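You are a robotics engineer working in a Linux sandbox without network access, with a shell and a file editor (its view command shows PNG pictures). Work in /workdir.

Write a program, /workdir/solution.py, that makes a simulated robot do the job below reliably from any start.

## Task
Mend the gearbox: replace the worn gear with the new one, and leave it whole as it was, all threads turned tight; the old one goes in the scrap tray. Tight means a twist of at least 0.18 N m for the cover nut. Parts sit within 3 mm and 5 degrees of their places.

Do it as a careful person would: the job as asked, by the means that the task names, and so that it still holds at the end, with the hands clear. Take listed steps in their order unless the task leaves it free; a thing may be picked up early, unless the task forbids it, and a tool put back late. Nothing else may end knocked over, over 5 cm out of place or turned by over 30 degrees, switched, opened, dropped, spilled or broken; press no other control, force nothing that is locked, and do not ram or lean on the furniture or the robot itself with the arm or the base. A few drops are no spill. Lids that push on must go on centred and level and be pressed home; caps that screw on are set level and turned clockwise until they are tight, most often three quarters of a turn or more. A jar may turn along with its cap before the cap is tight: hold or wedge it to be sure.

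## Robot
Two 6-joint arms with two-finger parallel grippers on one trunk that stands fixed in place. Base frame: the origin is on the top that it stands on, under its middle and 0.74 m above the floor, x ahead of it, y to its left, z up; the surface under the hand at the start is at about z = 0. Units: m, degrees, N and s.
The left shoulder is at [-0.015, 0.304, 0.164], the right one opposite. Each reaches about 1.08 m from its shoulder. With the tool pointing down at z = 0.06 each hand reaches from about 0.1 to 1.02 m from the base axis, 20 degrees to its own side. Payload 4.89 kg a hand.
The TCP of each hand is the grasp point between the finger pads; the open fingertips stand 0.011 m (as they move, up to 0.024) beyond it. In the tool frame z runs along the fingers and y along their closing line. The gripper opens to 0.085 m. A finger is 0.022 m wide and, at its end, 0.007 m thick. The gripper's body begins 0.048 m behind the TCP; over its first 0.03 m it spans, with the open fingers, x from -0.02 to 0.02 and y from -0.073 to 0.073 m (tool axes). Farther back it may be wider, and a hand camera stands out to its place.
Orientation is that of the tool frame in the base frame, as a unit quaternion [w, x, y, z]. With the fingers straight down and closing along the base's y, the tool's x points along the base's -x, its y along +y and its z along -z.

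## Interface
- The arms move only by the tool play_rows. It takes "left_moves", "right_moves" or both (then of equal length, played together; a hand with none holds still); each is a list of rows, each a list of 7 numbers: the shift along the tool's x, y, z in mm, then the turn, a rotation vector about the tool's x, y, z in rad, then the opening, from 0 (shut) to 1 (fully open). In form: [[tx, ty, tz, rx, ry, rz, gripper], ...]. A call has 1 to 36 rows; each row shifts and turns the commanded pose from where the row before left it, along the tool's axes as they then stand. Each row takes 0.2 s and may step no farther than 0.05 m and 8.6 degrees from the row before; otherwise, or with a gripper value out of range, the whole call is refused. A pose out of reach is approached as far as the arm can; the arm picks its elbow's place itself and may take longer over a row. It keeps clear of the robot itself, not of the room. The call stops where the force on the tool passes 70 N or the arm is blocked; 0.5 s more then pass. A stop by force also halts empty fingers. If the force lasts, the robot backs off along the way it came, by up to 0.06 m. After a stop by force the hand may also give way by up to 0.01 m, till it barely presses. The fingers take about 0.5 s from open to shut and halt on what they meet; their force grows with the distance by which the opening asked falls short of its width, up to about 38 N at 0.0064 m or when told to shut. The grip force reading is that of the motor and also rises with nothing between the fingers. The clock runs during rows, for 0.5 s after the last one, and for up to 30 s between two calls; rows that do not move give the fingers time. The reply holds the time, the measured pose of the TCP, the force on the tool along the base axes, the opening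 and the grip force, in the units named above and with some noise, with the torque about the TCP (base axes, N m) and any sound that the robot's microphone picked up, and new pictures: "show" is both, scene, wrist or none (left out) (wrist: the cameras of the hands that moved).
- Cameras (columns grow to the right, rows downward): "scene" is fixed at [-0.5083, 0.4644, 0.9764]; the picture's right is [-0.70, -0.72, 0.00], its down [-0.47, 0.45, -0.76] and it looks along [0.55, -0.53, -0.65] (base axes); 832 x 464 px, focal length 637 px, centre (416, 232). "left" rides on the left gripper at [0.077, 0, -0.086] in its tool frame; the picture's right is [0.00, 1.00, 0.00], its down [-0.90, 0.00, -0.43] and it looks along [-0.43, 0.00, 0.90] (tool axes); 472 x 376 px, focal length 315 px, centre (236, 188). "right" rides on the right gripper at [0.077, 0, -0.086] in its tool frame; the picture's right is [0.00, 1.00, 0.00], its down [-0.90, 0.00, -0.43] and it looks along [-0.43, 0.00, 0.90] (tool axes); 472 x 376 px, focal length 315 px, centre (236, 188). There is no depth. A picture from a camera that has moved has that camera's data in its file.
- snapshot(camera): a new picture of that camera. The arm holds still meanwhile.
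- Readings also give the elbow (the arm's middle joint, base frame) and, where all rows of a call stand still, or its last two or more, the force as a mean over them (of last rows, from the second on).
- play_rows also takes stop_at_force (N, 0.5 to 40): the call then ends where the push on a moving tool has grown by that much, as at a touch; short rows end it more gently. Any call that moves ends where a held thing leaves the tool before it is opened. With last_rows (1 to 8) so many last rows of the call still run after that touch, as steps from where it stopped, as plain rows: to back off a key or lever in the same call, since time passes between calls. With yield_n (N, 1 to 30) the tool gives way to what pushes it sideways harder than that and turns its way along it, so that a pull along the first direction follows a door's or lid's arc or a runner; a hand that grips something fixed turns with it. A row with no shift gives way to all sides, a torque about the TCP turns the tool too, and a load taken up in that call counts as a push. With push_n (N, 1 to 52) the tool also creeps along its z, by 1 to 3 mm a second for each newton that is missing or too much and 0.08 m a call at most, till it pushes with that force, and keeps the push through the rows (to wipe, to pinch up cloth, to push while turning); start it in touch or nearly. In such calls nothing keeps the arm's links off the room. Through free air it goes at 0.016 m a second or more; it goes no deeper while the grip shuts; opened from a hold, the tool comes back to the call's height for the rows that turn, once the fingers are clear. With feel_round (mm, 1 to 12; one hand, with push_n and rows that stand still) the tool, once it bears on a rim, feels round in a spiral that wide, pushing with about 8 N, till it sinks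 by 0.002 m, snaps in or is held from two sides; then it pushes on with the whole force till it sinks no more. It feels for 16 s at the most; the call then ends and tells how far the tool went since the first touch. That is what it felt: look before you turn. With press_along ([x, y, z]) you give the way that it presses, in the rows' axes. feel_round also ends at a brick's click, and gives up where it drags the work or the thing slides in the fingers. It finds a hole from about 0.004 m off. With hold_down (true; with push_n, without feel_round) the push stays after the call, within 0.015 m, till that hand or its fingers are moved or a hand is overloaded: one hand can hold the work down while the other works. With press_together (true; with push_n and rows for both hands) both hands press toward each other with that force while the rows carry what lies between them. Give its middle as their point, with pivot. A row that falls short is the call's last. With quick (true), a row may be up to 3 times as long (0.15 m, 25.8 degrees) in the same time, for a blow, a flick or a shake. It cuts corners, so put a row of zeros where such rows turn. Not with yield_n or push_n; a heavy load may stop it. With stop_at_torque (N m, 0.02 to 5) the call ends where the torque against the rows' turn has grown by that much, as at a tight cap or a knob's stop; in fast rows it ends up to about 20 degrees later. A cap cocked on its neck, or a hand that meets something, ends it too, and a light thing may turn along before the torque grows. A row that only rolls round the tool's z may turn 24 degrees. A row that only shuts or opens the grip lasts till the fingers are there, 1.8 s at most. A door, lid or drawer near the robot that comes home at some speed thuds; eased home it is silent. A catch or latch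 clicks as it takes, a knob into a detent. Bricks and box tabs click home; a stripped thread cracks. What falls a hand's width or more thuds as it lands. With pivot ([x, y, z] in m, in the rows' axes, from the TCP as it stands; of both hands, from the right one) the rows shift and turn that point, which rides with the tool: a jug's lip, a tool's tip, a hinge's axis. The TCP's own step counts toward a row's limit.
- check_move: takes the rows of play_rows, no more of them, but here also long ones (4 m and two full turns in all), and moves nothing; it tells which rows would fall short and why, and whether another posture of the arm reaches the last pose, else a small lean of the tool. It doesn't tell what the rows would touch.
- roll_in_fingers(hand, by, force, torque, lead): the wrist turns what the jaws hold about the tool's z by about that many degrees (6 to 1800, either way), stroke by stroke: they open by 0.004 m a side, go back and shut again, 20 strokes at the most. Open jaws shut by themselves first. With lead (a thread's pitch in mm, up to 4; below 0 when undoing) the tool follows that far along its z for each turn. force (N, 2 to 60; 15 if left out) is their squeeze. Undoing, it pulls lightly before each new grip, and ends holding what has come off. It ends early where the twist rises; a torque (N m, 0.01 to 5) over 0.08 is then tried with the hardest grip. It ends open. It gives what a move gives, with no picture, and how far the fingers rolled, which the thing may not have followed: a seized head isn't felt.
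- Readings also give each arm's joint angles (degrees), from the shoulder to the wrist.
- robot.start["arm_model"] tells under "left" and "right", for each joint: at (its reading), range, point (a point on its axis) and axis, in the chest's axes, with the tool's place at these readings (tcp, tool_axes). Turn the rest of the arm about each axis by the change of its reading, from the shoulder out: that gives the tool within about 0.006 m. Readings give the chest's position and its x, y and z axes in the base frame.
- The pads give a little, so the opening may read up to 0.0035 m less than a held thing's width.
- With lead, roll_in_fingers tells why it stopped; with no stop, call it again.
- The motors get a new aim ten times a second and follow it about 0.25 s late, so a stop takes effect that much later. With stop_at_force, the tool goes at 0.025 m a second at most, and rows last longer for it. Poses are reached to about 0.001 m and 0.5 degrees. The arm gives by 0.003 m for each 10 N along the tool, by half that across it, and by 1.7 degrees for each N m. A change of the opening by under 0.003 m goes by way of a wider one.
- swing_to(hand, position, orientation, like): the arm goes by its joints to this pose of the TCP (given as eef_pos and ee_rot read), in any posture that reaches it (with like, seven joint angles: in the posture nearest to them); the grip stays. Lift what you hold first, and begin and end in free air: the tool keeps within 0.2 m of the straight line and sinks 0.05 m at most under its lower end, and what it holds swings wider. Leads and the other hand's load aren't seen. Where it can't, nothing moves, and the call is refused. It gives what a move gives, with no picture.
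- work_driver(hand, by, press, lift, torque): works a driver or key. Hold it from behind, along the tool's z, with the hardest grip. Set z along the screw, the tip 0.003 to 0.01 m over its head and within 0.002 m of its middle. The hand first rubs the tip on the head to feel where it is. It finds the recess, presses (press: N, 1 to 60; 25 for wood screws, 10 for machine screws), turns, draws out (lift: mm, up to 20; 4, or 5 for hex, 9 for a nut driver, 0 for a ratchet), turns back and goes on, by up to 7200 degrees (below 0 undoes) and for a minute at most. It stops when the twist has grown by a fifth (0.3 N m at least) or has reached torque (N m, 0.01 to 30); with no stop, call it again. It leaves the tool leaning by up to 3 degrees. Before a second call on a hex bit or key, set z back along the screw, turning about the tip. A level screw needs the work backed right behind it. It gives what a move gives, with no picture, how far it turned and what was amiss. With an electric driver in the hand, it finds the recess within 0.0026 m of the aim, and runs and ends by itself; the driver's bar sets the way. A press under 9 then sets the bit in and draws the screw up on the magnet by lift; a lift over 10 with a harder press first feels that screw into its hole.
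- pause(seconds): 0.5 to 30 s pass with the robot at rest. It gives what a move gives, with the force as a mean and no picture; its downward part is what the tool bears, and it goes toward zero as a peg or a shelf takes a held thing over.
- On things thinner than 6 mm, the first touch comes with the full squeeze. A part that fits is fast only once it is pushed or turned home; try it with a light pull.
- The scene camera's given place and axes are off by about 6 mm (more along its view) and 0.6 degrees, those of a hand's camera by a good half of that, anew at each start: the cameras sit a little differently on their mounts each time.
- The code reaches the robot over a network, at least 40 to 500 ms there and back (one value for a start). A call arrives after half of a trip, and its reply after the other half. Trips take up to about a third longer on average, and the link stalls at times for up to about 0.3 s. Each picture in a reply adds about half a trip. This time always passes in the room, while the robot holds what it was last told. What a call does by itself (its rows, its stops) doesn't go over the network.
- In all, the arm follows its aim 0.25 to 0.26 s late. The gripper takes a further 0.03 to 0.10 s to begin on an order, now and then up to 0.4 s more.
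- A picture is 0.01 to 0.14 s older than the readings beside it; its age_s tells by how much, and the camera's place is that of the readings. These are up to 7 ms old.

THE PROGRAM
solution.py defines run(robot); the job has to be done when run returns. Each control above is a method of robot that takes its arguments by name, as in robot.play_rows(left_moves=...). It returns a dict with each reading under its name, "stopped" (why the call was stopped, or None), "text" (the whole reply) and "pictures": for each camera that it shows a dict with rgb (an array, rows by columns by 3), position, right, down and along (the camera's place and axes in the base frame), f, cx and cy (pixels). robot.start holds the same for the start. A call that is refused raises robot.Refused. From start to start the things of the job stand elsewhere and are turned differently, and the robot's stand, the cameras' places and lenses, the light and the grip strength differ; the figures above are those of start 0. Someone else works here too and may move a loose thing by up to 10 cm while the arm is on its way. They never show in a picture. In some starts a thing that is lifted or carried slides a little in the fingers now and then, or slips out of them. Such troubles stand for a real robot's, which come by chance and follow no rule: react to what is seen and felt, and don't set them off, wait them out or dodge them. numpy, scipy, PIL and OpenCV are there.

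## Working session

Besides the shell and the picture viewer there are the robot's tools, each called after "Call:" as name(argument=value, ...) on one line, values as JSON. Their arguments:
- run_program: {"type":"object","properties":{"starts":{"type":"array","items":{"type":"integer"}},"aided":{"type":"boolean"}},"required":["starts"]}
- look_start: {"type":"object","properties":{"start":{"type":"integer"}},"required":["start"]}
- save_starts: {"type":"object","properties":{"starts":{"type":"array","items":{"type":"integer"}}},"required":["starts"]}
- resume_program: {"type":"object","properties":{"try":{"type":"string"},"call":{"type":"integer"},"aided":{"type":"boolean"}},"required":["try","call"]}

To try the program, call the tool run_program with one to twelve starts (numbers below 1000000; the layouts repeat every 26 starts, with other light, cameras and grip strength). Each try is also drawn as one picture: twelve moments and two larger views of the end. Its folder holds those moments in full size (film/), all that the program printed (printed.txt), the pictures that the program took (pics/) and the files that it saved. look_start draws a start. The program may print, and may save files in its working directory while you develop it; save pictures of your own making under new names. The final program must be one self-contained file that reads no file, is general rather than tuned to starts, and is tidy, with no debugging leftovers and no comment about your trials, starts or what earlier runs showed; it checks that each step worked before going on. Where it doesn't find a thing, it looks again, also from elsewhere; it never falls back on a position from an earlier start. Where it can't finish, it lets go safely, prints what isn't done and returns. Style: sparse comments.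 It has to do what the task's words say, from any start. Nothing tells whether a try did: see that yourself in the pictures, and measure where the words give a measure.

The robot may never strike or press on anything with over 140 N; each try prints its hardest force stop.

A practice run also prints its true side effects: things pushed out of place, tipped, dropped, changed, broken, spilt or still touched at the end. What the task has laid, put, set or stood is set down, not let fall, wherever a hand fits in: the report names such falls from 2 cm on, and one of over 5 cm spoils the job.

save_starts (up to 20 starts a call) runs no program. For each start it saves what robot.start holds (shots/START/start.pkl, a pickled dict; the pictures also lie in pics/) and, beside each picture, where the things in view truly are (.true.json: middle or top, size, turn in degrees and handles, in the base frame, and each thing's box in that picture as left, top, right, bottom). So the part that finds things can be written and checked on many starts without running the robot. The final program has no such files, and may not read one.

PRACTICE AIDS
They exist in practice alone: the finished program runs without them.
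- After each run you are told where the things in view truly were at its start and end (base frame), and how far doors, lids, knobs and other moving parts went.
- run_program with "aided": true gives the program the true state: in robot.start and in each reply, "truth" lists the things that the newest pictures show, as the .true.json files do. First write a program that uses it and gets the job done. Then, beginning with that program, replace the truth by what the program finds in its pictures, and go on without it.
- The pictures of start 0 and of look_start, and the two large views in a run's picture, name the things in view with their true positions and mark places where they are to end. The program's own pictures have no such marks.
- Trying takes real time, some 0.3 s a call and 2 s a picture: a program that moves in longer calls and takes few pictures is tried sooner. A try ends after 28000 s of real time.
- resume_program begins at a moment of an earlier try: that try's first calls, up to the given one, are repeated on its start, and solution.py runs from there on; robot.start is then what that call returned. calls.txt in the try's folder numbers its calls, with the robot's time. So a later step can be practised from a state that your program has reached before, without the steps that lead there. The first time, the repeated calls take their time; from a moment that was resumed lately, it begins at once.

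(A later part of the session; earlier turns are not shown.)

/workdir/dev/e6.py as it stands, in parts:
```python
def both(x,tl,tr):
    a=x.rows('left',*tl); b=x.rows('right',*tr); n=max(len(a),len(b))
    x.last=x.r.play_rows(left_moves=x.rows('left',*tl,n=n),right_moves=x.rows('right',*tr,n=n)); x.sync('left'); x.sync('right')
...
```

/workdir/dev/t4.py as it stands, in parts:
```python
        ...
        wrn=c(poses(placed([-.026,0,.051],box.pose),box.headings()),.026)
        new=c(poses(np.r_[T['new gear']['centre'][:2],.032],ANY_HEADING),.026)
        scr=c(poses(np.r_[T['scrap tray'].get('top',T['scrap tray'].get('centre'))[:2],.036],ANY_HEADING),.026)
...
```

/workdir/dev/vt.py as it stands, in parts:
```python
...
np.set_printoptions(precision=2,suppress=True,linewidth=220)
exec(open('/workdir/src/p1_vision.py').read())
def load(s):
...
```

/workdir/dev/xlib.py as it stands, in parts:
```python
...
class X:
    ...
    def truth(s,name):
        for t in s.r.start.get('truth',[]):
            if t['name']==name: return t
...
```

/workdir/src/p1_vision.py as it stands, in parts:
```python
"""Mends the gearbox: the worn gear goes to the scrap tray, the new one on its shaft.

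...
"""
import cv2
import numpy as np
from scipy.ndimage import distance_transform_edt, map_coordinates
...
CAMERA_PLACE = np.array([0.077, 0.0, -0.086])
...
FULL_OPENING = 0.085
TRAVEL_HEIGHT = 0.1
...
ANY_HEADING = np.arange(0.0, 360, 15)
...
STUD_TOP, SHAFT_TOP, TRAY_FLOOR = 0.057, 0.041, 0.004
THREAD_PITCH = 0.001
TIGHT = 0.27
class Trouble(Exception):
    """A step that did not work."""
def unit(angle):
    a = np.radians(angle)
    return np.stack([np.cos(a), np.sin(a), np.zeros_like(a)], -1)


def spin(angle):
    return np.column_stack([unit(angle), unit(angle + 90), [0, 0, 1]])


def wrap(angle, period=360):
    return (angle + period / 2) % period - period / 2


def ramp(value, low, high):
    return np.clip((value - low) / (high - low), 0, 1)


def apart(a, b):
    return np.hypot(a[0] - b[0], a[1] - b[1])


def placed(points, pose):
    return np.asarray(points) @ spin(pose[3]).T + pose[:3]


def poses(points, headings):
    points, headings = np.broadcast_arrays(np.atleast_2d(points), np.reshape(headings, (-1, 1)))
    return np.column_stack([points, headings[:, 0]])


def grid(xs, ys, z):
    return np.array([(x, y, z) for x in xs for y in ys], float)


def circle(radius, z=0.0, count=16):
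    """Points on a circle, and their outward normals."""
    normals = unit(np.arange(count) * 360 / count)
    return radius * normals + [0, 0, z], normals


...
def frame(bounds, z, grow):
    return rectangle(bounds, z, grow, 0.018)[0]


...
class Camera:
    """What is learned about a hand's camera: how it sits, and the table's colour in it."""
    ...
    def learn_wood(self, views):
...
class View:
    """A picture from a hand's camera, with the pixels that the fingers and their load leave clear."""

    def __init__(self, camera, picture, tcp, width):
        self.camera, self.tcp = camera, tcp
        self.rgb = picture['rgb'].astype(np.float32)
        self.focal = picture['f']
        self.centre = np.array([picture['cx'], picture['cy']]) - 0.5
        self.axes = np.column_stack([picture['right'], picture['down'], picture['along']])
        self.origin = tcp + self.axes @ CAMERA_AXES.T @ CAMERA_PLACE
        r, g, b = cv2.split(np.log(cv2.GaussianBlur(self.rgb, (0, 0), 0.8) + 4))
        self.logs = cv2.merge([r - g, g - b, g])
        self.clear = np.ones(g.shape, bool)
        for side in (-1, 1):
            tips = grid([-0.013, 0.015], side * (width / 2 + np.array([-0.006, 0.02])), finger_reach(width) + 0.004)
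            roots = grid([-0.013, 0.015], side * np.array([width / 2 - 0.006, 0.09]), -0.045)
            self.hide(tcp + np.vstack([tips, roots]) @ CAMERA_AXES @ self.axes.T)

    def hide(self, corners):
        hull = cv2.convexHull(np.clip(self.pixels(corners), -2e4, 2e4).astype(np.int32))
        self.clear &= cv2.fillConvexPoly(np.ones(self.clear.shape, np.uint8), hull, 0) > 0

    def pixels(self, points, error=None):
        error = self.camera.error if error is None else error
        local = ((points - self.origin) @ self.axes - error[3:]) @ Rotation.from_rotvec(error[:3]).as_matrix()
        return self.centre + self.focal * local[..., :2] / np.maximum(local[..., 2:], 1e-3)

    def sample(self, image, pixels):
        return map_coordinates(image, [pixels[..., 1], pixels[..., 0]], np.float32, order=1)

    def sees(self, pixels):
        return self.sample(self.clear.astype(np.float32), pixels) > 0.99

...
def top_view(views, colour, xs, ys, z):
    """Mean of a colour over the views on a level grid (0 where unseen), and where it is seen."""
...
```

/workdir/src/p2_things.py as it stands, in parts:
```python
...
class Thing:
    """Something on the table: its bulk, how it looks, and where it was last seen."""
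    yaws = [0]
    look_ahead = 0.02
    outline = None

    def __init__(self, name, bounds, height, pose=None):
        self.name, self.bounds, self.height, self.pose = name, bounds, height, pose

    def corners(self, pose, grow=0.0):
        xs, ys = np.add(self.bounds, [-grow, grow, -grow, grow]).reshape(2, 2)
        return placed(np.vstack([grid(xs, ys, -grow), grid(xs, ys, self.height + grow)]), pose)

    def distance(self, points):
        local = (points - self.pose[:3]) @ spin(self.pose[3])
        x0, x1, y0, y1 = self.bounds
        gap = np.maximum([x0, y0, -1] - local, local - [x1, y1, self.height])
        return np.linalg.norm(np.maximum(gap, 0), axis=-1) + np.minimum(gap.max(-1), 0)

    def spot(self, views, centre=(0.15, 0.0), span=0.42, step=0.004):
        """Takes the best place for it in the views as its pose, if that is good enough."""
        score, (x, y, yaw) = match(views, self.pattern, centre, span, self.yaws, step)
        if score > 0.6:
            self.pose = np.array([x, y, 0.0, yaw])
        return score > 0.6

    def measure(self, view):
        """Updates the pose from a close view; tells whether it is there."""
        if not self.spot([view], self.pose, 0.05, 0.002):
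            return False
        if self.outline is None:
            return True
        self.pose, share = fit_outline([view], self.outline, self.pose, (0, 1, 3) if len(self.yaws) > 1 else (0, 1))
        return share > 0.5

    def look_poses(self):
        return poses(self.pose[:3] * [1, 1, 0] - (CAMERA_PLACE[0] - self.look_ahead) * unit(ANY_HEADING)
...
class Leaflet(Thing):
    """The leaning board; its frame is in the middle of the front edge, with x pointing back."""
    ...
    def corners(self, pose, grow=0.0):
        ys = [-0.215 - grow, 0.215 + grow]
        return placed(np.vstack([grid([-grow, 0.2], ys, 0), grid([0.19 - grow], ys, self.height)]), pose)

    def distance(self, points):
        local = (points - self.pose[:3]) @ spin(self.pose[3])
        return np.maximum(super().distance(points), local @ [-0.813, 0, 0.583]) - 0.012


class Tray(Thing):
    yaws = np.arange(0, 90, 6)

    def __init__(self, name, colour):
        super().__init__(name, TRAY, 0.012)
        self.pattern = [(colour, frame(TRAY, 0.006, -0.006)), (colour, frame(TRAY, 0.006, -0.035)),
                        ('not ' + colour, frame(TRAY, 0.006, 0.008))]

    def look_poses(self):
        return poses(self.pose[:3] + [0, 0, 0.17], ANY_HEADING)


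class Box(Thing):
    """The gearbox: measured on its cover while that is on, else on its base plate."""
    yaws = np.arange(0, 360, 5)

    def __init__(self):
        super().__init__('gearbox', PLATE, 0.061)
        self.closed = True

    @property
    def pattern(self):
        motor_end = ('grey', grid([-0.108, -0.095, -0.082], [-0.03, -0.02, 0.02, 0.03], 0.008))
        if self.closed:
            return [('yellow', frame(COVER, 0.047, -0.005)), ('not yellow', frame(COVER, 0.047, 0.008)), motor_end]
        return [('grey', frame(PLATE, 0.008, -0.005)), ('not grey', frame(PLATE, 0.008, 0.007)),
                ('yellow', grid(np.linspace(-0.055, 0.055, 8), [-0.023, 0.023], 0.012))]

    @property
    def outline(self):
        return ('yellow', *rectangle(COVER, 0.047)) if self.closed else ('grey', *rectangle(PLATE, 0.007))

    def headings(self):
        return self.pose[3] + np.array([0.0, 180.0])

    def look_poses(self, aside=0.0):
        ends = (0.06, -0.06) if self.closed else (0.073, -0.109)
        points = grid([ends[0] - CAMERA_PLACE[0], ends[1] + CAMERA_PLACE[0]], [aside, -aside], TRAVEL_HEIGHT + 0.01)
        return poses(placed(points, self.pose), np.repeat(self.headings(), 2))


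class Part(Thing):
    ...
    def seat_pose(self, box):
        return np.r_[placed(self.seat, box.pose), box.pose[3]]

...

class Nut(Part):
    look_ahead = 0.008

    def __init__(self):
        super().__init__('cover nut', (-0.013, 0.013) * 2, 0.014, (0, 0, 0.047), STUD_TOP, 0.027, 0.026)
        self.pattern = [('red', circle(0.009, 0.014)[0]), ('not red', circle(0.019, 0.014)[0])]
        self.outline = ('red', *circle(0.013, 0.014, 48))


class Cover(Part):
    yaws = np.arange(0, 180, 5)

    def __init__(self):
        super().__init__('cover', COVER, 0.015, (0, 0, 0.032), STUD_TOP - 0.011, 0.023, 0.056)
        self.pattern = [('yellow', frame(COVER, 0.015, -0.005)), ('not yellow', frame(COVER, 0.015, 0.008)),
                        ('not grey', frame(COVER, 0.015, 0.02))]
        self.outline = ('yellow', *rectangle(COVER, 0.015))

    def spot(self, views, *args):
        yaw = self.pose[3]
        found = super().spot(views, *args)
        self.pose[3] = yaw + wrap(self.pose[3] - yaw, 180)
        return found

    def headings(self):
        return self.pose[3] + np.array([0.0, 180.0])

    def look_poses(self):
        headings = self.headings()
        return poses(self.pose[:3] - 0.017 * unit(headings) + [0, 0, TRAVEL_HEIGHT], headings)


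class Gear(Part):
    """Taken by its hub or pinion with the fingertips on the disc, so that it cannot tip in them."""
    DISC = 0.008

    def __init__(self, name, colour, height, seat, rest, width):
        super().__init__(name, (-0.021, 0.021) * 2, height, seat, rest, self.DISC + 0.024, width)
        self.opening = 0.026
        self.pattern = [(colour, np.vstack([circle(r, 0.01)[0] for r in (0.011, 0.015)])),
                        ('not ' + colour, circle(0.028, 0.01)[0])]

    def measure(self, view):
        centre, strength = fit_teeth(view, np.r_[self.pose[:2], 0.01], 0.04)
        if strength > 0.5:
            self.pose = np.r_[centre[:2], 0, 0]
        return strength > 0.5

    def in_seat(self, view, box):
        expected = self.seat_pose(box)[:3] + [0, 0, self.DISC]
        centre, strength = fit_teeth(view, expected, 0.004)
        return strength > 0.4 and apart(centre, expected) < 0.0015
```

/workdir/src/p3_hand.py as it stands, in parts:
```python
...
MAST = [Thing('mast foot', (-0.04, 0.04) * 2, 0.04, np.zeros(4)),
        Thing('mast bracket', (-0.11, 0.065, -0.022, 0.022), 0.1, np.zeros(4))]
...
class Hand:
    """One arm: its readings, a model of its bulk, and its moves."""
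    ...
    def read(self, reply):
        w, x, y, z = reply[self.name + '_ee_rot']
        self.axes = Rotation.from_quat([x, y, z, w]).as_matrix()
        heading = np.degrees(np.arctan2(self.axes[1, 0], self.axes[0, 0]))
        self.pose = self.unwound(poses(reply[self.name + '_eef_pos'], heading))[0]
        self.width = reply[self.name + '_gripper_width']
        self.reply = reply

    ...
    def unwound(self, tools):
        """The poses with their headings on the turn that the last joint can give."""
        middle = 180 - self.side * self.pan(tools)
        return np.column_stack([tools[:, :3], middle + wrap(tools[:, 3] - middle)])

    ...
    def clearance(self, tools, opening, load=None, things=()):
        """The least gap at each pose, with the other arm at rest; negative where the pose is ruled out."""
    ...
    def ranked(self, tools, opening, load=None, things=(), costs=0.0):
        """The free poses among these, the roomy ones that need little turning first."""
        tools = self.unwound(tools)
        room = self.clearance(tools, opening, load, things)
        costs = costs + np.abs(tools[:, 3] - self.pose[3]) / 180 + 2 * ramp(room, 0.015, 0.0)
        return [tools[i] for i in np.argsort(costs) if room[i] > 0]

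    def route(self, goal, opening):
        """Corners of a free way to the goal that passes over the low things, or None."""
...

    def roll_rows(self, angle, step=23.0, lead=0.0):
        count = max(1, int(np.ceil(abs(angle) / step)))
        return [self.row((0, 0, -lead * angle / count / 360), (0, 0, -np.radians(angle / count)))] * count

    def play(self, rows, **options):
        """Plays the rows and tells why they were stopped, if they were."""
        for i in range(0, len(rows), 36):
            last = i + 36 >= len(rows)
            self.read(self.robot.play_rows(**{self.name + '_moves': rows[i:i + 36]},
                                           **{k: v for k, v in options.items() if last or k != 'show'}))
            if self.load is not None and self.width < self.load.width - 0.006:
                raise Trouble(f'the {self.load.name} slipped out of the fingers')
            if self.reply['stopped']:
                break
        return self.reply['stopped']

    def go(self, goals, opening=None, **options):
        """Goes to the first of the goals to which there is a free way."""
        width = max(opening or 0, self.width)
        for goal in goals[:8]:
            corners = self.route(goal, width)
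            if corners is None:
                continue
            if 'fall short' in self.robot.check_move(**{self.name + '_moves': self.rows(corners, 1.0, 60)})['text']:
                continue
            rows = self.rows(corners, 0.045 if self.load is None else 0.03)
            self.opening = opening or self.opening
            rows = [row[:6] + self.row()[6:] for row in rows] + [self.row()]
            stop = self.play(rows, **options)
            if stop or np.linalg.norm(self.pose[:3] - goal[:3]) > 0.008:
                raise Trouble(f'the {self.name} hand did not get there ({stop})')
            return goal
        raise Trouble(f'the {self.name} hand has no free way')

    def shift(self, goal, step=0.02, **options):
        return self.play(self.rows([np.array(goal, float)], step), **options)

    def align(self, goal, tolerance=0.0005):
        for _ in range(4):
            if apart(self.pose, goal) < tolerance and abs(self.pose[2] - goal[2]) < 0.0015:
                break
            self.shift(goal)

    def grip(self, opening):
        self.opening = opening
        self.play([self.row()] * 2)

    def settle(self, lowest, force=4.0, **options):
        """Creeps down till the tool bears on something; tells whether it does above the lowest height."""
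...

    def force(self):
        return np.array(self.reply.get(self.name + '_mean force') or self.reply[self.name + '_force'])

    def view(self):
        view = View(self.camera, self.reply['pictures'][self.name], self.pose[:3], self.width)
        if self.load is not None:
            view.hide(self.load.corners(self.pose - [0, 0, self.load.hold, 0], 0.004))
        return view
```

View /workdir/dev/a.png

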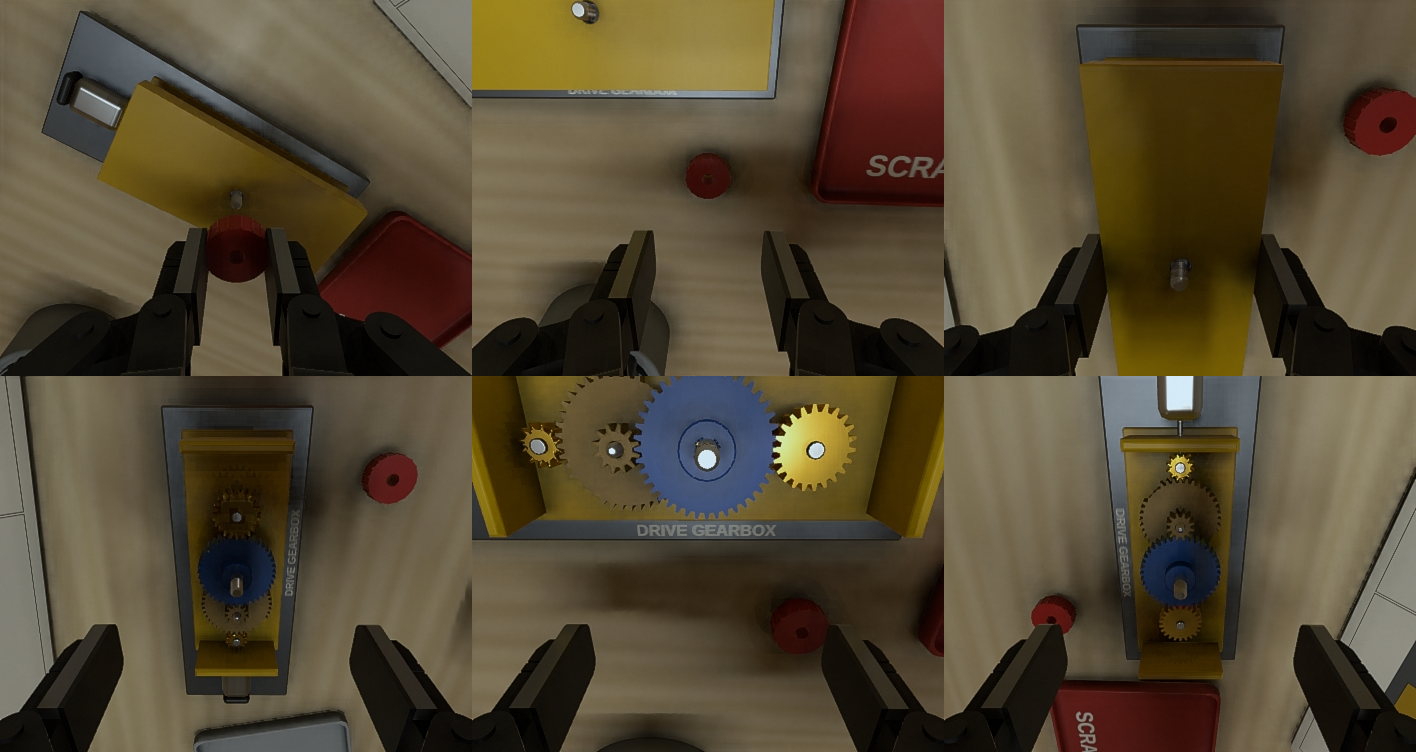

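```bash
cd /workdir && cat > src/p4_job.py <<'EOF'
# ---------------------------------------------------------------- the job

UP = np.array([0, 0, 1.0, 0])
SURVEY_HEIGHT = 0.33
VIEWPOINTS = [(0.2, 0.0), (0.22, 0.12), (0.22, -0.12)]
MAP_STEP = 0.005
MAP_X, MAP_Y = np.arange(-0.2, 0.5, MAP_STEP), np.arange(-0.45, 0.45, MAP_STEP)


class Job:
    def __init__(self, robot):
        self.leaflet, self.box, self.scrap = Leaflet(), Box(), Tray('scrap tray', 'red')
        self.nut, self.cover = Nut(), Cover()
        self.idler = Gear('idler', 'blue', 0.014, (0, 0, 0.028), STUD_TOP, 0.016)
        self.worn, self.new = (Gear(name, colour, 0.018, (-0.026, 0, 0.019), SHAFT_TOP, 0.012)
                               for name, colour in (('worn gear', 'wood'), ('new gear', 'white')))
        self.new.seated = False
        self.parts = [self.nut, self.cover, self.idler, self.worn, self.new]
        self.hands = [Hand(robot, 'left'), Hand(robot, 'right')]
        for hand, other in (self.hands, self.hands[::-1]):
            hand.other, hand.obstacles = other, [self.leaflet]
        self.bare = None
        self.undone = 0.0

    @property
    def hand(self):
        """The hand at work; the other one is at rest."""
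        return self.hands[0]

    def lying(self, *but):
        """The things that are known to be on the table."""
        things = [self.box, self.scrap] + [part for part in self.parts if not part.seated]
        return [thing for thing in things if thing.pose is not None and thing not in (*but, self.hand.load)]

    def use(self, hand):
        if hand is not self.hand:
            self.hand.go([self.hand.rest], FULL_OPENING)
            self.hands.reverse()

    # Looking

    def survey(self, viewpoint):
        """Looks all round from above, and notes the leaflet and where the table is bare."""
        hand, views = self.hand, []
        for tool in sorted(hand.unwound(poses([*viewpoint, SURVEY_HEIGHT], [0, 90, 180, 270])),
                           key=lambda tool: tool[3], reverse=bool(hand.pose[3] > 180)):
            if hand.go([tool], FULL_OPENING, must=False, show='wrist'):
                views.append(hand.view())
        if not views:
            raise Trouble('the table cannot be surveyed')
        if hand.camera.wood is None:
            hand.camera.learn_wood(views)
        self.leaflet.spot(views, (0.05, 0.0), 0.5, 0.006)
        wood, seen = top_view(views, 'wood', MAP_X, MAP_Y, 0)
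        self.bare = np.where(seen > 0, wood > 0.4, False if self.bare is None else self.bare)
        return views

    def masked(self, view, wanted):
        """The view without the things that could be taken for the wanted one."""
        view = copy.copy(view)
        for thing in (self.leaflet, *self.lying(wanted), *(part for part in self.parts if part.seated)):
            if thing.pose is not None and (thing is self.leaflet or thing.kind == wanted.kind):
                if not (thing is self.cover and thing.seated):
                    view.hide(thing.corners(thing.pose, 0.002))
        return view

    def look(self, tools):
        hand = self.hand
        opening = None if hand.load else FULL_OPENING
        hand.go(hand.ranked(tools, opening or hand.width, hand.load), opening, show='wrist')
        return hand.view()

    def inspect(self, thing):
        """Measures a thing from close by; tells whether it is near where it was last seen."""
        missed = False
        for _ in range(4):
            before, tools = thing.pose.copy(), self.hand.unwound(thing.look_poses())
            if missed:
                tools = tools[np.abs(tools[:, 3] - self.hand.pose[3]) > 50]
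            if thing.measure(self.masked(self.look(tools), thing)):
                if apart(before, thing.pose) < 0.02 and abs(wrap(thing.pose[3] - before[3])) < 10:
                    return True
            elif missed or not self.hand.ranked(tools[np.abs(tools[:, 3] - self.hand.pose[3]) > 50], FULL_OPENING):
                break
            else:
                missed = True
        return False

    def locate(self, thing):
        """Measures a thing, searching the table for it if need be."""
        viewpoints = list(VIEWPOINTS)
        while not self.inspect(thing):
            if self.hand.load or not viewpoints:
                raise Trouble(f'the {thing.name} is not to be found')
            views = self.survey(viewpoints.pop(0))
            thing.spot([self.masked(view, thing) for view in views])
        for part in self.parts:
            if thing is self.box and part.seated:
                part.pose = part.seat_pose(self.box)

    def calibrate(self):
        """Finds how the camera sits on its mount from views of the cover's outline from several sides."""
        hand, target = self.hand, self.box if self.cover.seated else self.cover
        shifts = np.vstack([grid(*[np.linspace(-0.06, 0.06, 5)] * 2, z) for z in (0, 0.04, 0.08)])
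        views = []
        for turn, aside, height in ((0, 0, 0.06), (0, 0.075, 0.075), (90, 0, 0.175), (180, 0.075, 0.075)):
            if not views:
                headings = target.pose[3] + np.array([0, 180])
            else:
                headings = views[0].heading + np.array([turn, -turn])
            wishes = [target.pose[:3] + [0, 0, target.height + height] + s * aside * unit(heading + 90) + shifts
                      for heading in headings for s in (-1, 1)]
            tools = poses(np.vstack(wishes), np.repeat(headings, 2 * len(shifts)))
            costs = np.tile(np.linalg.norm(shifts, axis=1), 4) / 0.02
            if hand.go(hand.ranked(tools, FULL_OPENING, costs=costs), FULL_OPENING, must=False, show='wrist'):
                views.append(self.masked(hand.view(), target))
        if len(views) > 2 and target.spot(views, target.pose, 0.12, 0.002):
            pose, share = fit_outline(views, target.outline, target.pose, calibrate=True)
            if share > 0.7:
                target.pose, hand.camera.calibrated = pose, True
                return
        hand.camera.error = np.zeros(6)
        target.spot([self.masked(view, target) for view in self.survey(VIEWPOINTS[0])])
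        raise Trouble(f'the {hand.name} camera could not be checked')

    # Handling

    def grasps(self, hand, part, pose, seated):
        """TCP poses that hold the part at this pose, and which of them are free for the hand."""
        tools = hand.unwound(poses(pose[:3] + [0, 0, part.hold], part.headings(pose, seated)))
        things = self.lying(part, self.scrap, *([self.box] if seated else []))
        return tools, hand.clearance(tools, part.opening, None, things)

    def destinations(self, hand, part, place):
        if place is self.box:
            return self.grasps(hand, part, part.seat_pose(self.box), True)
        return self.grasps(hand, part, self.scrap.pose + TRAY_FLOOR * UP, False)

    def options(self, hand, part, place):
        """Grasps with which the hand can take the part and bring it to the place, the best first."""
        tools, room = self.grasps(hand, part, part.pose, part.seated)
        if place is not None:
            there = self.destinations(hand, part, place)[1]
            room = np.minimum(room, there if part is self.cover else there.max())
        return hand.order(tools, room)

    def approach(self, part, place):
        """Brings a hand that can do it over the measured part; tells whether it can also reach the place."""
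        for _ in range(3):
            for goal in (place, None):
                able = [hand for hand in self.hands if self.options(hand, part, goal)]
                if able:
                    break
            else:
                raise Trouble(f'the {part.name} is out of reach')
            self.use(able[0])
            if self.hand.camera.wood is None:
                self.survey(VIEWPOINTS[0])
            if not self.hand.camera.calibrated:
                self.calibrate()
            self.locate(self.box if part.seated else part)
            tools = self.options(self.hand, part, goal)
            if tools:
                self.hand.go([tool + 0.022 * UP for tool in tools], part.opening)
                return goal is place
        raise Trouble(f'the {part.name} keeps moving')

    def grasp(self, part):
        hand = self.hand
        goal = np.r_[part.pose[:3] + [0, 0, part.hold], hand.pose[3]]
        hand.align(goal + 0.022 * UP, 0.001)
        touched = hand.shift(goal + 0.008 * UP, stop_at_force=6)
        if not touched and isinstance(part, Gear):
            touched = hand.settle(goal[2] - 0.004) and hand.pose[2] > goal[2] + TRAY_FLOOR + 0.003
            goal[2] = hand.pose[2] + 0.001
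        if touched:
            raise Trouble(f'something is in the way at the {part.name}')
        hand.align(goal)
        hand.grip(0)
        if abs(hand.width - part.width + 0.001) > 0.003:
            hand.grip(part.opening)
            raise Trouble(f'the fingers missed the {part.name}')

    def lift(self, part):
        hand = self.hand
        hand.take(part)
        if hand.shift(hand.pose + (part.rest - part.seat[2] + 0.005 if part.seated else 0.01) * UP,
                      0.006, stop_at_force=9):
            hand.release()
            raise Trouble(f'the {part.name} does not come off')
        part.seated, self.box.closed = False, self.cover.seated and part is not self.cover

    def unscrew(self):
        hand = self.hand
        low, high = hand.stroke(self.nut.opening)
        centre, turned = hand.pose.copy(), 0.0
        while turned < 12 * 360:
            hand.grip(self.nut.opening)
            hand.roll(low - hand.pose[3])
            hand.align(np.r_[centre[:2], centre[2] + THREAD_PITCH * turned / 360, low])
            hand.grip(0)
            hand.roll(high - low, lead=THREAD_PITCH)
            turned += high - low
            self.undone += high - low
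            if not hand.tug():
                return
        hand.grip(self.nut.opening)
        raise Trouble('the cover nut does not come undone')

    def parking(self, part):
        """TCP poses that set the held part on bare table near the gearbox."""
        hand = self.hand
        cells = grid(MAP_X, MAP_Y, 0)
        taken = np.min([thing.distance(cells) for thing in (*MAST, self.leaflet, *self.lying())
                        if thing.pose is not None], 0) < MAP_STEP
        room = distance_transform_edt(np.pad(self.bare & ~taken.reshape(self.bare.shape), 1))[1:-1, 1:-1] * MAP_STEP
        tools = np.vstack([poses(cells[room.ravel() > 0.035][::3], heading) for heading in range(0, 360, 30)])
        rim = frame(part.bounds, 0, 0) if part is self.cover else circle(part.bounds[1])[0]
        points = tools[:, None, :3] + rim[:, :1] * unit(tools[:, 3:]) + rim[:, 1:2] * unit(tools[:, 3:] + 90)
        margin = map_coordinates(room, [(points[..., 0] - MAP_X[0]) / MAP_STEP, (points[..., 1] - MAP_Y[0]) / MAP_STEP],
                                 order=1).min(1)
        costs = np.hypot(*(tools[:, :2] - self.box.pose[:2]).T) / 0.1 + 2 * ramp(margin, 0.035, 0.01)
        best = [i for i in np.argsort(costs) if margin[i] > 0.01][:1200]
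        tools, costs = tools[best] + part.hold * UP, costs[best]
        either = [hand.other.clearance(hand.other.unwound(tools + [0, 0, 0, turn]), part.opening) for turn in (0, 180)]
        return hand.ranked(tools, part.opening, part, self.lying(), costs + 2 * (np.max(either, 0) < 0.005))

    def set_down(self, part, tools):
        """Lowers the held part at the first of the poses that can be reached, and lets go once it stands."""
        hand = self.hand
        hand.go([tool + 0.02 * UP for tool in tools])
        level = hand.pose[2] - 0.02
        if not hand.settle(level - 0.008) or hand.pose[2] > level + 0.009:
            self.bare &= (np.linalg.norm(grid(MAP_X, MAP_Y, level) - hand.pose[:3], axis=1) > 0.03).reshape(self.bare.shape)
            raise Trouble(f'the {part.name} does not stand there')
        hand.release()
        part.pose[2] = 0

    def park(self, part):
        self.set_down(part, self.parking(part))

    def insert(self, part):
        """Lowers the held part over the stud or shaft, feeling for the hole if it does not slide on."""
        hand = self.hand
        self.locate(self.box)
        tools, room = self.destinations(hand, part, self.box)
        if part is self.cover:
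            room[np.abs(wrap(tools[:, 3] - hand.load_offset[3] * -1 - self.box.pose[3])) > 90] = -1
        home = part.seat[2] + part.hold
        above = (part.rest - part.seat[2] + 0.007) * UP
        hand.go([tool + above for tool in hand.order(tools, room)])
        goal = hand.tool_for(part.seat_pose(self.box)) + above
        hand.align(goal)
        if part is self.nut:
            home = part.rest + part.hold
        for feeling in (True, True, False):
            if not hand.settle(home - 0.006, yield_n=1):
                break
            if hand.pose[2] < home + 0.007:
                return
            if feeling:
                hand.play([hand.row()] * 2, push_n=6, feel_round=4)
        raise Trouble(f'the {part.name} does not go on')

    def screw_on(self):
        hand = self.hand
        low, high = hand.stroke(self.nut.opening)
        hand.roll(high - hand.pose[3])
        hand.roll(low - high, push_n=5)
        if not hand.tug():
            raise Trouble('the thread of the cover nut did not take')
        centre, turned = hand.pose.copy(), high - low
        hand.release(rise=False)
        self.nut.seated = True
        while turned < self.undone + 720:
            hand.grip(self.nut.opening)
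            hand.roll(high - hand.pose[3])
            hand.align(np.r_[centre[:2], centre[2] - THREAD_PITCH * turned / 360, high])
            hand.grip(0)
            stop = hand.roll(low - high, 23 if turned < self.undone - 900 else 6, lead=THREAD_PITCH, stop_at_torque=TIGHT)
            turned += high - hand.pose[3]
            if stop:
                hand.play([hand.row()] * 3)
                hand.grip(self.nut.opening)
                return
        raise Trouble('the cover nut does not get tight')

    # Steps

    def fetch(self, part, place=None):
        """Takes the part in a hand that can reach the place, by way of the table if no hand reaches both."""
        for _ in range(2):
            direct = self.approach(part, place)
            self.grasp(part)
            if part is self.nut and part.seated:
                self.unscrew()
            self.lift(part)
            if direct:
                return
            self.park(part)
        raise Trouble(f'no hand can bring the {part.name} to the {place.name}')

    def get_ready(self):
        for hand in self.hands:
            hand.shift(np.r_[hand.pose[:2], max(hand.pose[2], SURVEY_HEIGHT + 0.02), hand.pose[3]], 0.04)
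        for _ in self.hands:
            self.hands.reverse()
            if self.hand.other.go([self.hand.other.rest], FULL_OPENING, must=False):
                break
        else:
            raise Trouble('neither arm can make way')
        wanted = [self.box, self.scrap, self.new]
        for viewpoint in VIEWPOINTS:
            views = self.survey(viewpoint)
            wanted = [thing for thing in wanted if not thing.spot([self.masked(view, thing) for view in views])]
            if not wanted:
                break
        else:
            raise Trouble(f'the {wanted[0].name} is not to be found')
        for part in self.parts[:4]:
            part.pose = part.seat_pose(self.box)

    def take_off(self, part):
        if part.seated:
            self.fetch(part)
            self.park(part)

    def discard(self, part):
        self.fetch(part, self.scrap)
        self.locate(self.scrap)
        self.set_down(part, self.hand.order(*self.destinations(self.hand, part, self.scrap)))
        self.locate(part)
        if self.scrap.distance(part.pose[:3]) > -0.0:
            raise Trouble(f'the {part.name} is not in the scrap tray')

    def put_on(self, part):
        if not part.seated:
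            self.fetch(part, self.box)
            self.insert(part)
            if part is self.nut:
                self.screw_on()
            self.hand.release()
            part.seated, self.box.closed = True, self.cover.seated or part is self.cover
        self.locate(self.box)

    def recover(self):
        """Gets the hand clear and empty."""
        hand = self.hand
        if hand.load and hand.lost():
            hand.load.pose = np.r_[hand.pose[:2], 0, hand.pose[3] + hand.load_offset[3]]
            hand.load.seated, hand.load, hand.opening = False, None, hand.load.opening
        for _ in range(2):
            if hand.pose[2] < TRAVEL_HEIGHT - 0.005:
                hand.shift(np.r_[hand.pose[:2], TRAVEL_HEIGHT, hand.pose[3]], 0.005, stop_at_force=9)
        if hand.load:
            self.park(hand.load)

    def attempt(self, step, *args):
        for tries in range(6):
            try:
                if tries:
                    self.recover()
                return step(*args)
            except Trouble as trouble:
                print(f'Trouble: {trouble}.')
        raise Trouble('giving up')

    def run(self):
        steps = [('find the things', self.get_ready)]
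        steps += [(f'take off the {part.name}', self.take_off, part) for part in (self.nut, self.cover, self.idler)]
        steps += [('put the worn gear in the scrap tray', self.discard, self.worn)]
        steps += [(f'put on the {part.name}', self.put_on, part) for part in (self.new, self.idler, self.cover, self.nut)]
        try:
            while steps:
                self.attempt(*steps[0][1:])
                steps.pop(0)
            print('The gearbox is mended.')
        except Trouble:
            print('Not done: ' + '; '.join(step[0] for step in steps) + '.')


def run(robot):
    Job(robot).run()
EOF
python3 - <<'EOF'
import re
p='/workdir/src/p1_vision.py'; s=open(p).read()
s=s.replace('import cv2\n','import copy\n\nimport cv2\n',1)
s=s.replace("""    def __init__(self, camera, picture, tcp, width):
        self.camera, self.tcp = camera, tcp
""","""    def __init__(self, camera, picture, tool, width):
        self.camera, tcp, self.heading = camera, tool[:3], tool[3]
""")
s=s.replace("self.clear &= cv2.fillConvexPoly(","self.clear = self.clear & (cv2.fillConvexPoly(").replace("hull, 0) > 0\n","hull, 0) > 0)\n")
open(p,'w').write(s)

p='/workdir/src/p2_things.py'; s=open(p).read()
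s=s.replace("""    outline = None

    def __init__(self, name, bounds""","""    kind = outline = None

    def __init__(self, name, bounds""")
s=s.replace("""class Tray(Thing):
""","""class Tray(Thing):
    kind = 'red'
""")
s=s.replace('''else on its base plate."""
''','''else on its base plate."""
    kind = 'yellow'
''')
s=s.replace("""class Nut(Part):
""","""class Nut(Part):
    kind = 'red'
""")
s=s.replace("""class Cover(Part):
""","""class Cover(Part):
    kind = 'yellow'
""")
s=s.replace("""    DISC = 0.008
""","""    kind = 'gear'
    DISC = 0.008
""")
s=s.replace("""    def headings(self):
        return ANY_HEADING
""","""    def headings(self, pose, seated):
        return ANY_HEADING
""")
s=s.replace("""    def headings(self):
        return self.pose[3] + np.array([0.0, 180.0])

    def look_poses(self):
        headings = self.headings()
""","""    def headings(self, pose, seated):
        return pose[3] + np.array([0.0, 180.0])

    def look_poses(self):
        headings = self.headings(self.pose, False)
""")
s=s.replace("""    def headings(self):
        return self.pose[3] + np.array([0.0, 180.0])

    def look_poses(self, aside=0.0):
        ends = (0.06, -0.06) if self.closed else (0.073, -0.109)
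        points = grid([ends[0] - CAMERA_PLACE[0], ends[1] + CAMERA_PLACE[0]], [aside, -aside], TRAVEL_HEIGHT + 0.01)
        return poses(placed(points, self.pose), np.repeat(self.headings(), 2))
""","""    def look_poses(self, aside=0.0):
        ends = (0.06, -0.06) if self.closed else (0.073, -0.109)
        points = grid([ends[0] - CAMERA_PLACE[0], ends[1] + CAMERA_PLACE[0]], [aside, -aside], TRAVEL_HEIGHT + 0.01)
        return poses(placed(points, self.pose), self.pose[3] + np.repeat([0, 180], 2))
""")
s=s.replace("""    def measure(self, view):
        centre, strength = fit_teeth(view, np.r_[self.pose[:2], 0.01], 0.04)
""","""    def headings(self, pose, seated):
        return pose[3] + np.add.outer([0, 180], [0, -15, 15, -30, 30]).ravel() if seated else ANY_HEADING

    def measure(self, view):
        centre, strength = fit_teeth(view, np.r_[self.pose[:2], 0.01], 0.04)
""")
open(p,'w').write(s)

p='/workdir/src/p3_hand.py'; s=open(p).read()
s=s.replace("""        tools = self.unwound(tools)
        room = self.clearance(tools, opening, load, things)
        costs =""","""        tools = self.unwound(tools)
        return self.order(tools, self.clearance(tools, opening, load, things), costs)

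    def order(self, tools, room, costs=0.0):
        costs =""")
s=s.replace('''        """The free poses among these, the roomy ones that need little turning first."""
        tools = self.unwound(tools)
        return self.order(tools, self.clearance(tools, opening, load, things), costs)

    def order(self, tools, room, costs=0.0):
''','''        tools = self.unwound(tools)
        return self.order(tools, self.clearance(tools, opening, load, things), costs)

    def order(self, tools, room, costs=0.0):
        """The free poses among these, the roomy ones that need little turning first."""
''')
i=s.index('    def roll_rows'); j=s.index('    def play(')
s=s[:i]+s[j:]
s=s.replace("""            if self.load is not None and self.width < self.load.width - 0.006:
""","""            if self.load and self.lost():
""")
s=s.replace("def go(self, goals, opening=None, **options):","def go(self, goals, opening=None, must=True, **options):")
s=s.replace("""            return goal
        raise Trouble(f'the {self.name} hand has no free way')
""","""            return True
        if must:
            raise Trouble(f'the {self.name} hand has no free way')
        return False
""")
s=s.replace("""    def grip(self, opening):""","""    def roll(self, angle, step=23.0, lead=0.0, **options):
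        count = int(np.ceil(abs(angle) / step))
        if abs(angle) > 0.5:
            row = self.row((0, 0, -lead * angle / count / 360), (0, 0, -np.radians(angle / count)))
            return self.play([row] * count, **options)

    def stroke(self, opening):
        \"\"\"The lowest and highest heading to which the tool can roll where it is.\"\"\"
        ends = []
        for way in (-5, 5):
            tools = poses(self.pose[:3], self.pose[3] + way * np.arange(72))
            free = np.r_[True, self.clearance(tools[1:], opening) > 0]
            ends.append(tools[np.argmin(free) - 1, 3])
        return ends

    def grip(self, opening):""")
s=s.replace("""    def force(self):""","""    def tug(self):
        \"\"\"Pulls up lightly, and tells whether what the fingers hold is fast.\"\"\"
        self.play([self.row((0, 0, -0.002))] + [self.row()] * 3)
        fast = self.force()[2] < -1.5
        if fast:
            self.play([self.row((0, 0, 0.0005))])
        return fast

    def take(self, part):
        along = (part.pose[:3] - self.pose[:3]) @ unit(self.pose[3])
        self.load, self.load_offset = part, np.array([along, 0, -part.hold, part.pose[3] - self.pose[3]])

    def lost(self):
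        return self.width < self.load.width - 0.006

    def tool_for(self, pose):
        \"\"\"The TCP's pose, at its present heading, that has the load at this place.\"\"\"
        return np.r_[pose[:3] - spin(self.pose[3]) @ self.load_offset[:3], self.pose[3]]

    def release(self, rise=True):
        part, self.load = self.load, None
        if part:
            part.pose = np.r_[placed(self.load_offset[:3], self.pose), self.pose[3] + self.load_offset[3]]
            self.grip(part.opening)
        if rise:
            self.shift(self.pose + [0, 0, 0.02, 0], 0.01)

    def force(self):""")
s=s.replace("self.reply['pictures'][self.name], self.pose[:3], self.width)","self.reply['pictures'][self.name], self.pose, self.width)")
open(p,'w').write(s)
EOF
cat > dev/logger.py <<'EOF'


# ---- dev only
import pickle as _pk, time as _tm, traceback as _tb, builtins as _bi
np.set_printoptions(precision=1, suppress=True, linewidth=200)
LOG = dict(views=[], truth={}, states=[])
_out = open('trace.txt', 'w', buffering=1)
def note(*a): _bi.print(*a, file=_out)
def print(*a): _bi.print(*a); note('!!', *a)
mm = lambda p: None if p is None else np.asarray(p) * [1000, 1000, 1000, 1][:len(p)]
class Proxy:
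    def __init__(s, r): s.r = r; s.start = r.start; s.Refused = r.Refused; s.n = 0; s.clock = 0; s.see(r.start)
    def see(s, L):
        for t in L.get('truth') or []: LOG['truth'][t['name']] = t
    def check_move(s, **k):
        L = s.r.check_move(**k); s.n += 1
        if 'fall short' in L['text']: note('   #%d check' % s.n, L['text'][:200])
        return L
    def play_rows(s, **k):
        L = s.r.play_rows(**k); s.n += 1; s.see(L); s.clock = L['clock']
        h = 'left' if 'left_moves' in k else 'right'; q = L[h + '_ee_rot']; R = Rotation.from_quat(q[1:] + q[:1]).as_matrix()
        ex = ' | '.join(l for l in L['text'].split('\n') if l and not l.startswith(('clock', 'left_', 'right_', 'chest')) and 'truth' not in l[:10])
        note('   #%d %.0fs %s r%d' % (s.n, L['clock'], h[0], len(k[h + '_moves'])), ','.join('%s=%s' % (a[:7], b) for a, b in k.items() if 'moves' not in a), mm(L[h + '_eef_pos']), 'az%.1f' % np.degrees(np.arctan2(R[1, 0], R[0, 0])), 't%.1f' % np.degrees(np.arccos(min(1, -R[2, 2]))),
             'F', L.get(h + '_mean force') or L[h + '_force'], 'T', L[h + '_ft_torque'][2], 'w%.1f' % (L[h + '_gripper_width'] * 1000), ex[:150])
        return L
def _wrap(cls, name, after=None):
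    f = getattr(cls, name)
    def g(self, *a, **k):
        if after is None: note(name, *[getattr(x, 'name', '') for x in a])
        r = f(self, *a, **k)
        if after: after(self, r, *a)
        return r
    setattr(cls, name, g)
TN = {'gearbox': 'gearbox housing', 'cover': 'gearbox cover', 'leaflet': 'gearbox leaflet', 'idler': 'idler gear'}
def tpose(t):
    T = LOG['truth'].get(TN.get(t.name, t.name)) or next((v for k, v in LOG['truth'].items() if t.name in k), None)
    if T is None: return None
    c = np.r_[T.get('centre') or T.get('top'), T.get('yaw', 0)]
    if t.name == 'gearbox': c[:3] += .018 * unit(c[3])
    if t.name == 'leaflet': c[3] += 90; c[:3] -= .0965 * unit(c[3])
    return c
def _seen(kind):
    def f(t, r, *a):
        T = tpose(t); note('  >', kind, t.name, r, mm(t.pose), *(['err', mm(t.pose - T)[[0, 1]], '%.1f' % wrap(t.pose[3] - T[3])] if T is not None and t.pose is not None else []))
    return f
for _n in ('use', 'survey', 'calibrate', 'locate', 'approach', 'grasp', 'lift', 'unscrew', 'park', 'set_down', 'insert', 'screw_on', 'recover', 'take_off', 'put_on', 'discard'):
    if hasattr(Job, _n): _wrap(Job, _n)
_wrap(Thing, 'spot', _seen('spot'))
for _c in (Thing, Gear): _wrap(_c, 'measure', _seen('measure'))
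def _v(h, v):
    P = h.reply['pictures'][h.name]
    LOG['views'].append(dict(n=h.robot.n, hand=h.name, pic={**P, 'rgb': None}, png=cv2.imencode('.png', P['rgb'])[1], tool=h.pose, w=h.width, load=h.load and h.load.name, err=h.camera.error.copy(), wood=h.camera.wood, truth=h.reply.get('truth')))
_wrap(Hand, 'view', _v)
_m, _fo, _ft = match, fit_outline, fit_teeth
def match(*a):
    r = _m(*a); note('    match %.2f' % r[0]); return r
def fit_outline(views, *a, **k):
    r = _fo(views, *a, **k); note('    outline %.2f' % r[1], *([np.degrees(views[0].camera.error[:3]), views[0].camera.error[3:] * 1000] if k else [])); return r
def fit_teeth(*a):
    r = _ft(*a); note('    teeth %.2f' % r[1], mm(r[0])); return r
_att = Job.attempt
def _attempt(self, step, *a):
    rb = self.hand.robot
    for h in self.hands: h.robot = None; h.reply = {k: v for k, v in h.reply.items() if k != 'pictures'}
    LOG['states'].append((rb.n, step.__name__, [x.name for x in a], _dump(self)))
    for h in self.hands: h.robot = rb
    note('== STEP', step.__name__, *[x.name for x in a], 'after call', rb.n, 'clock', rb.clock)
    return _att(self, step, *a)
Job.attempt = _attempt
def _dump(j):
    return dict(order=[h.name for h in j.hands], bare=None if j.bare is None else j.bare.copy(), undone=j.undone, closed=j.box.closed,
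                cams={h.name: copy.deepcopy(vars(h.camera)) for h in j.hands}, opening={h.name: h.opening for h in j.hands},
                things={t.name: (None if t.pose is None else t.pose.copy(), getattr(t, 'seated', None)) for t in (j.leaflet, j.box, j.scrap, *j.parts)})
def main(job): job.run()
def run(robot):
    rb = Proxy(robot); t0 = _tm.process_time()
    try: main(Job(rb))
    except Exception: print(_tb.format_exc()[-900:])
    print('clock', rb.clock, 'calls', rb.n, 'cpu %.0f' % (_tm.process_time() - t0))
    LOG['start'] = {k: v for k, v in robot.start.items() if k != 'pictures'}
    _pk.dump(LOG, open('log.pkl', 'wb'))
EOF
cat > mk.sh <<'EOF'
#!/bin/bash
# mk.sh [extra dev files]: dev build; mk.sh final: clean build
cd /workdir
cat_src() { for f in src/p1_vision.py src/p2_things.py src/p3_hand.py; do cat $f | sed -e :a -e '/^\n*$/{$d;N;ba' -e '}'; echo; echo; done; cat src/p4_job.py; }
if [ "$1" = final ]; then cat_src > solution.py; else { cat_src; cat dev/logger.py "$@"; } > solution.py; fi
cat_src > dev/sol.py
python3 -m py_compile solution.py && (python3 -m pyflakes dev/sol.py 2>/dev/null; wc -l solution.py)
EOF
chmod +x mk.sh; ./mk.sh; cat runs/009_start2/calls.txt | head -12 | cut -c1-150
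```

```text
1147 solution.py
1 1.3 s play_rows
2 3.4 s play_rows
3 3.6 s check_move
4 6.5 s play_rows
5 7.0 s check_move
6 9.9 s play_rows
7 10.3 s check_move
8 13.2 s play_rows
9 13.6 s check_move
10 16.5 s play_rows
11 16.8 s check_move
12 22.0 s play_rows
```

```bash
cd /workdir/dev && cat > vt.py <<'EOF'
import sys,pickle,time,numpy as np,cv2,types
exec(open('/workdir/dev/sol.py').read())
np.set_printoptions(precision=1,suppress=True,linewidth=220)
mm=lambda p:None if p is None else np.asarray(p)*[1000,1000,1000,1][:len(p)]
def load9(s):
    d=pickle.load(open(f'/workdir/runs/009_start{s}/log.pkl','rb')); C={'left':Camera(),'right':Camera()}; V=[]
    for e in d['log']:
        if e['hand']=='scene': continue
        v=View(C[e['hand']],e['pic'],np.r_[e['pos'],0],e['w']); v.tag=e['tag']; v.e=e; V.append(v)
    for c in C.values():
        vs=[v for v in V if v.camera is c]
        if vs: c.learn_wood(vs[:3])
    return d['truth'],V
def load(run):
    d=pickle.load(open(f'/workdir/runs/{run}/log.pkl','rb')); V=[]
    for e in d['views']:
        c=Camera(); c.error=e['err']; c.wood=e['wood']
        if c.wood is None: c.wood=next((x['wood'] for x in d['views'] if x['hand']==e['hand'] and x['wood'] is not None),None)
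        v=View(c,{**e['pic'],'rgb':cv2.imdecode(e['png'],1)},e['tool'],e['w']); v.e=e; v.n=e['n']; V.append(v)
    return d,V
def img(v,sc=1): return cv2.resize(np.clip(v.rgb[:,:,::-1]*min(3,230/np.percentile(v.rgb,98)),0,255).astype('u1'),None,fx=sc,fy=sc,interpolation=cv2.INTER_CUBIC)
def draw(v,pts,col=(0,255,0),im=None,sc=2):
    if im is None: im=img(v,sc)
    for p in pts: cv2.circle(im,tuple(np.round(((np.clip(p,-1e3,1e3)+.5)*sc-.5)*16).astype(int)),12,col,-1,cv2.LINE_AA,4)
    return im
def tile(ims,cols,out='a.png'):
    ims=list(ims)
    while len(ims)%cols: ims.append(ims[0]*0)
    cv2.imwrite('/workdir/dev/'+out,np.vstack([np.hstack(ims[i:i+cols]) for i in range(0,len(ims),cols)]))
def job(s): return Job(types.SimpleNamespace(start=pickle.load(open(f'/workdir/shots/{s%26}/start.pkl','rb'))))
def tpose(t,truth):
    TN={'gearbox':'gearbox housing','cover':'gearbox cover','leaflet':'gearbox leaflet'}
    T=truth.get(TN.get(t.name,t.name))
    if T is None: return None
    c=np.r_[T.get('centre') or T.get('top'),T.get('yaw',0)]; c[2]=0
    if t.name=='gearbox': c[:3]+=.018*unit(c[3])
    if t.name=='leaflet': c[3]+=90; c[:3]-=.0965*unit(c[3])
    return c
def ortho(V,xs,ys,z=0):
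    P=np.stack([*np.meshgrid(xs,ys,indexing='ij'),np.full((len(xs),len(ys)),z)],-1); tot=0;n=0
    for v in V:
        px=v.pixels(P); s=v.sees(px); tot=tot+s[...,None]*np.stack([v.sample(v.rgb[:,:,c],px) for c in(2,1,0)],-1); n=n+s
    im=tot/np.maximum(n,1)[...,None]; return np.clip(im*min(3,220/np.percentile(im,98)),0,255).astype('u1')
EOF
cat > t5.py <<'EOF'
from vt import *
_m=match
import vt
def m2(*a):
    r=_m(*a); m2.s=r[0]; return r
vt.match=m2
ims=[]
for s in (2,7,9,13,21,10):
    T,V=load9(s); V=[v for v in V if v.tag=='survey']; j=job(s); out=[]
    for t in (j.leaflet,j.box,j.scrap,j.new):
        t0=time.time()
        ok=t.spot(V,(.05,0),.5,.006) if t is j.leaflet else t.spot([j.masked(v,t) for v in V])
        tp=tpose(t,T)
        out.append('%s %.2f %s %.1fs'%(t.name[:5],m2.s,mm(t.pose-tp)[[0,1,3]] if ok and tp is not None else mm(t.pose),time.time()-t0))
    print(s,' | '.join(out))
    w,seen=top_view(V,'wood',MAP_X,MAP_Y,0)
    im=ortho(V,MAP_X,MAP_Y); b=np.dstack([(w>.4)*255]*3).astype('u1')
    ims.append(cv2.resize(np.hstack([im[::-1,::-1],b[::-1,::-1]]),None,fx=2,fy=2))
tile(ims,2)
EOF
python3 t5.py
```

```text
2 leafl 0.75 [  29.4 -112.9   -2. ] 0.8s | gearb 0.91 [ -1.2   3.8 359. ] 0.5s | scrap 0.97 [ -1.   3. 179.] 0.2s | new g 0.73 [ -15.  186. -166.] 0.2s
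7 leafl 0.58 None 0.8s | gearb 0.92 [ 2.3 -0.2 -2. ] 0.6s | scrap 0.27 None 0.2s | new g 0.76 [  10.  649. -102.] 0.1s
9 leafl 0.59 None 0.8s | gearb 0.85 [ -2.4  -1.3 359. ] 0.5s | scrap 0.76 [ -4.   0. 180.] 0.1s | new g 0.78 [-2.  2. 23.] 0.1s
13 leafl 0.60 None 0.7s | gearb 0.87 [2.3 0.  1. ] 0.6s | scrap 0.86 [ 4.  8. -9.] 0.1s | new g 0.96 [  4.  -3. 129.] 0.1s
21 leafl 0.59 None 0.8s | gearb 0.90 [  2.   -2.4 362. ] 0.5s | scrap 0.92 [  5. -10.  90.] 0.2s | new g 0.95 [-1.  3. 84.] 0.1s
10 leafl 0.66 [  23.  -108.3   -3. ] 0.8s | gearb 0.86 [  0.4  -0.2 361. ] 0.5s | scrap 0.94 [ -5.  -2. 178.] 0.2s | new g 0.70 [494. -67. -79.] 0.1s
```

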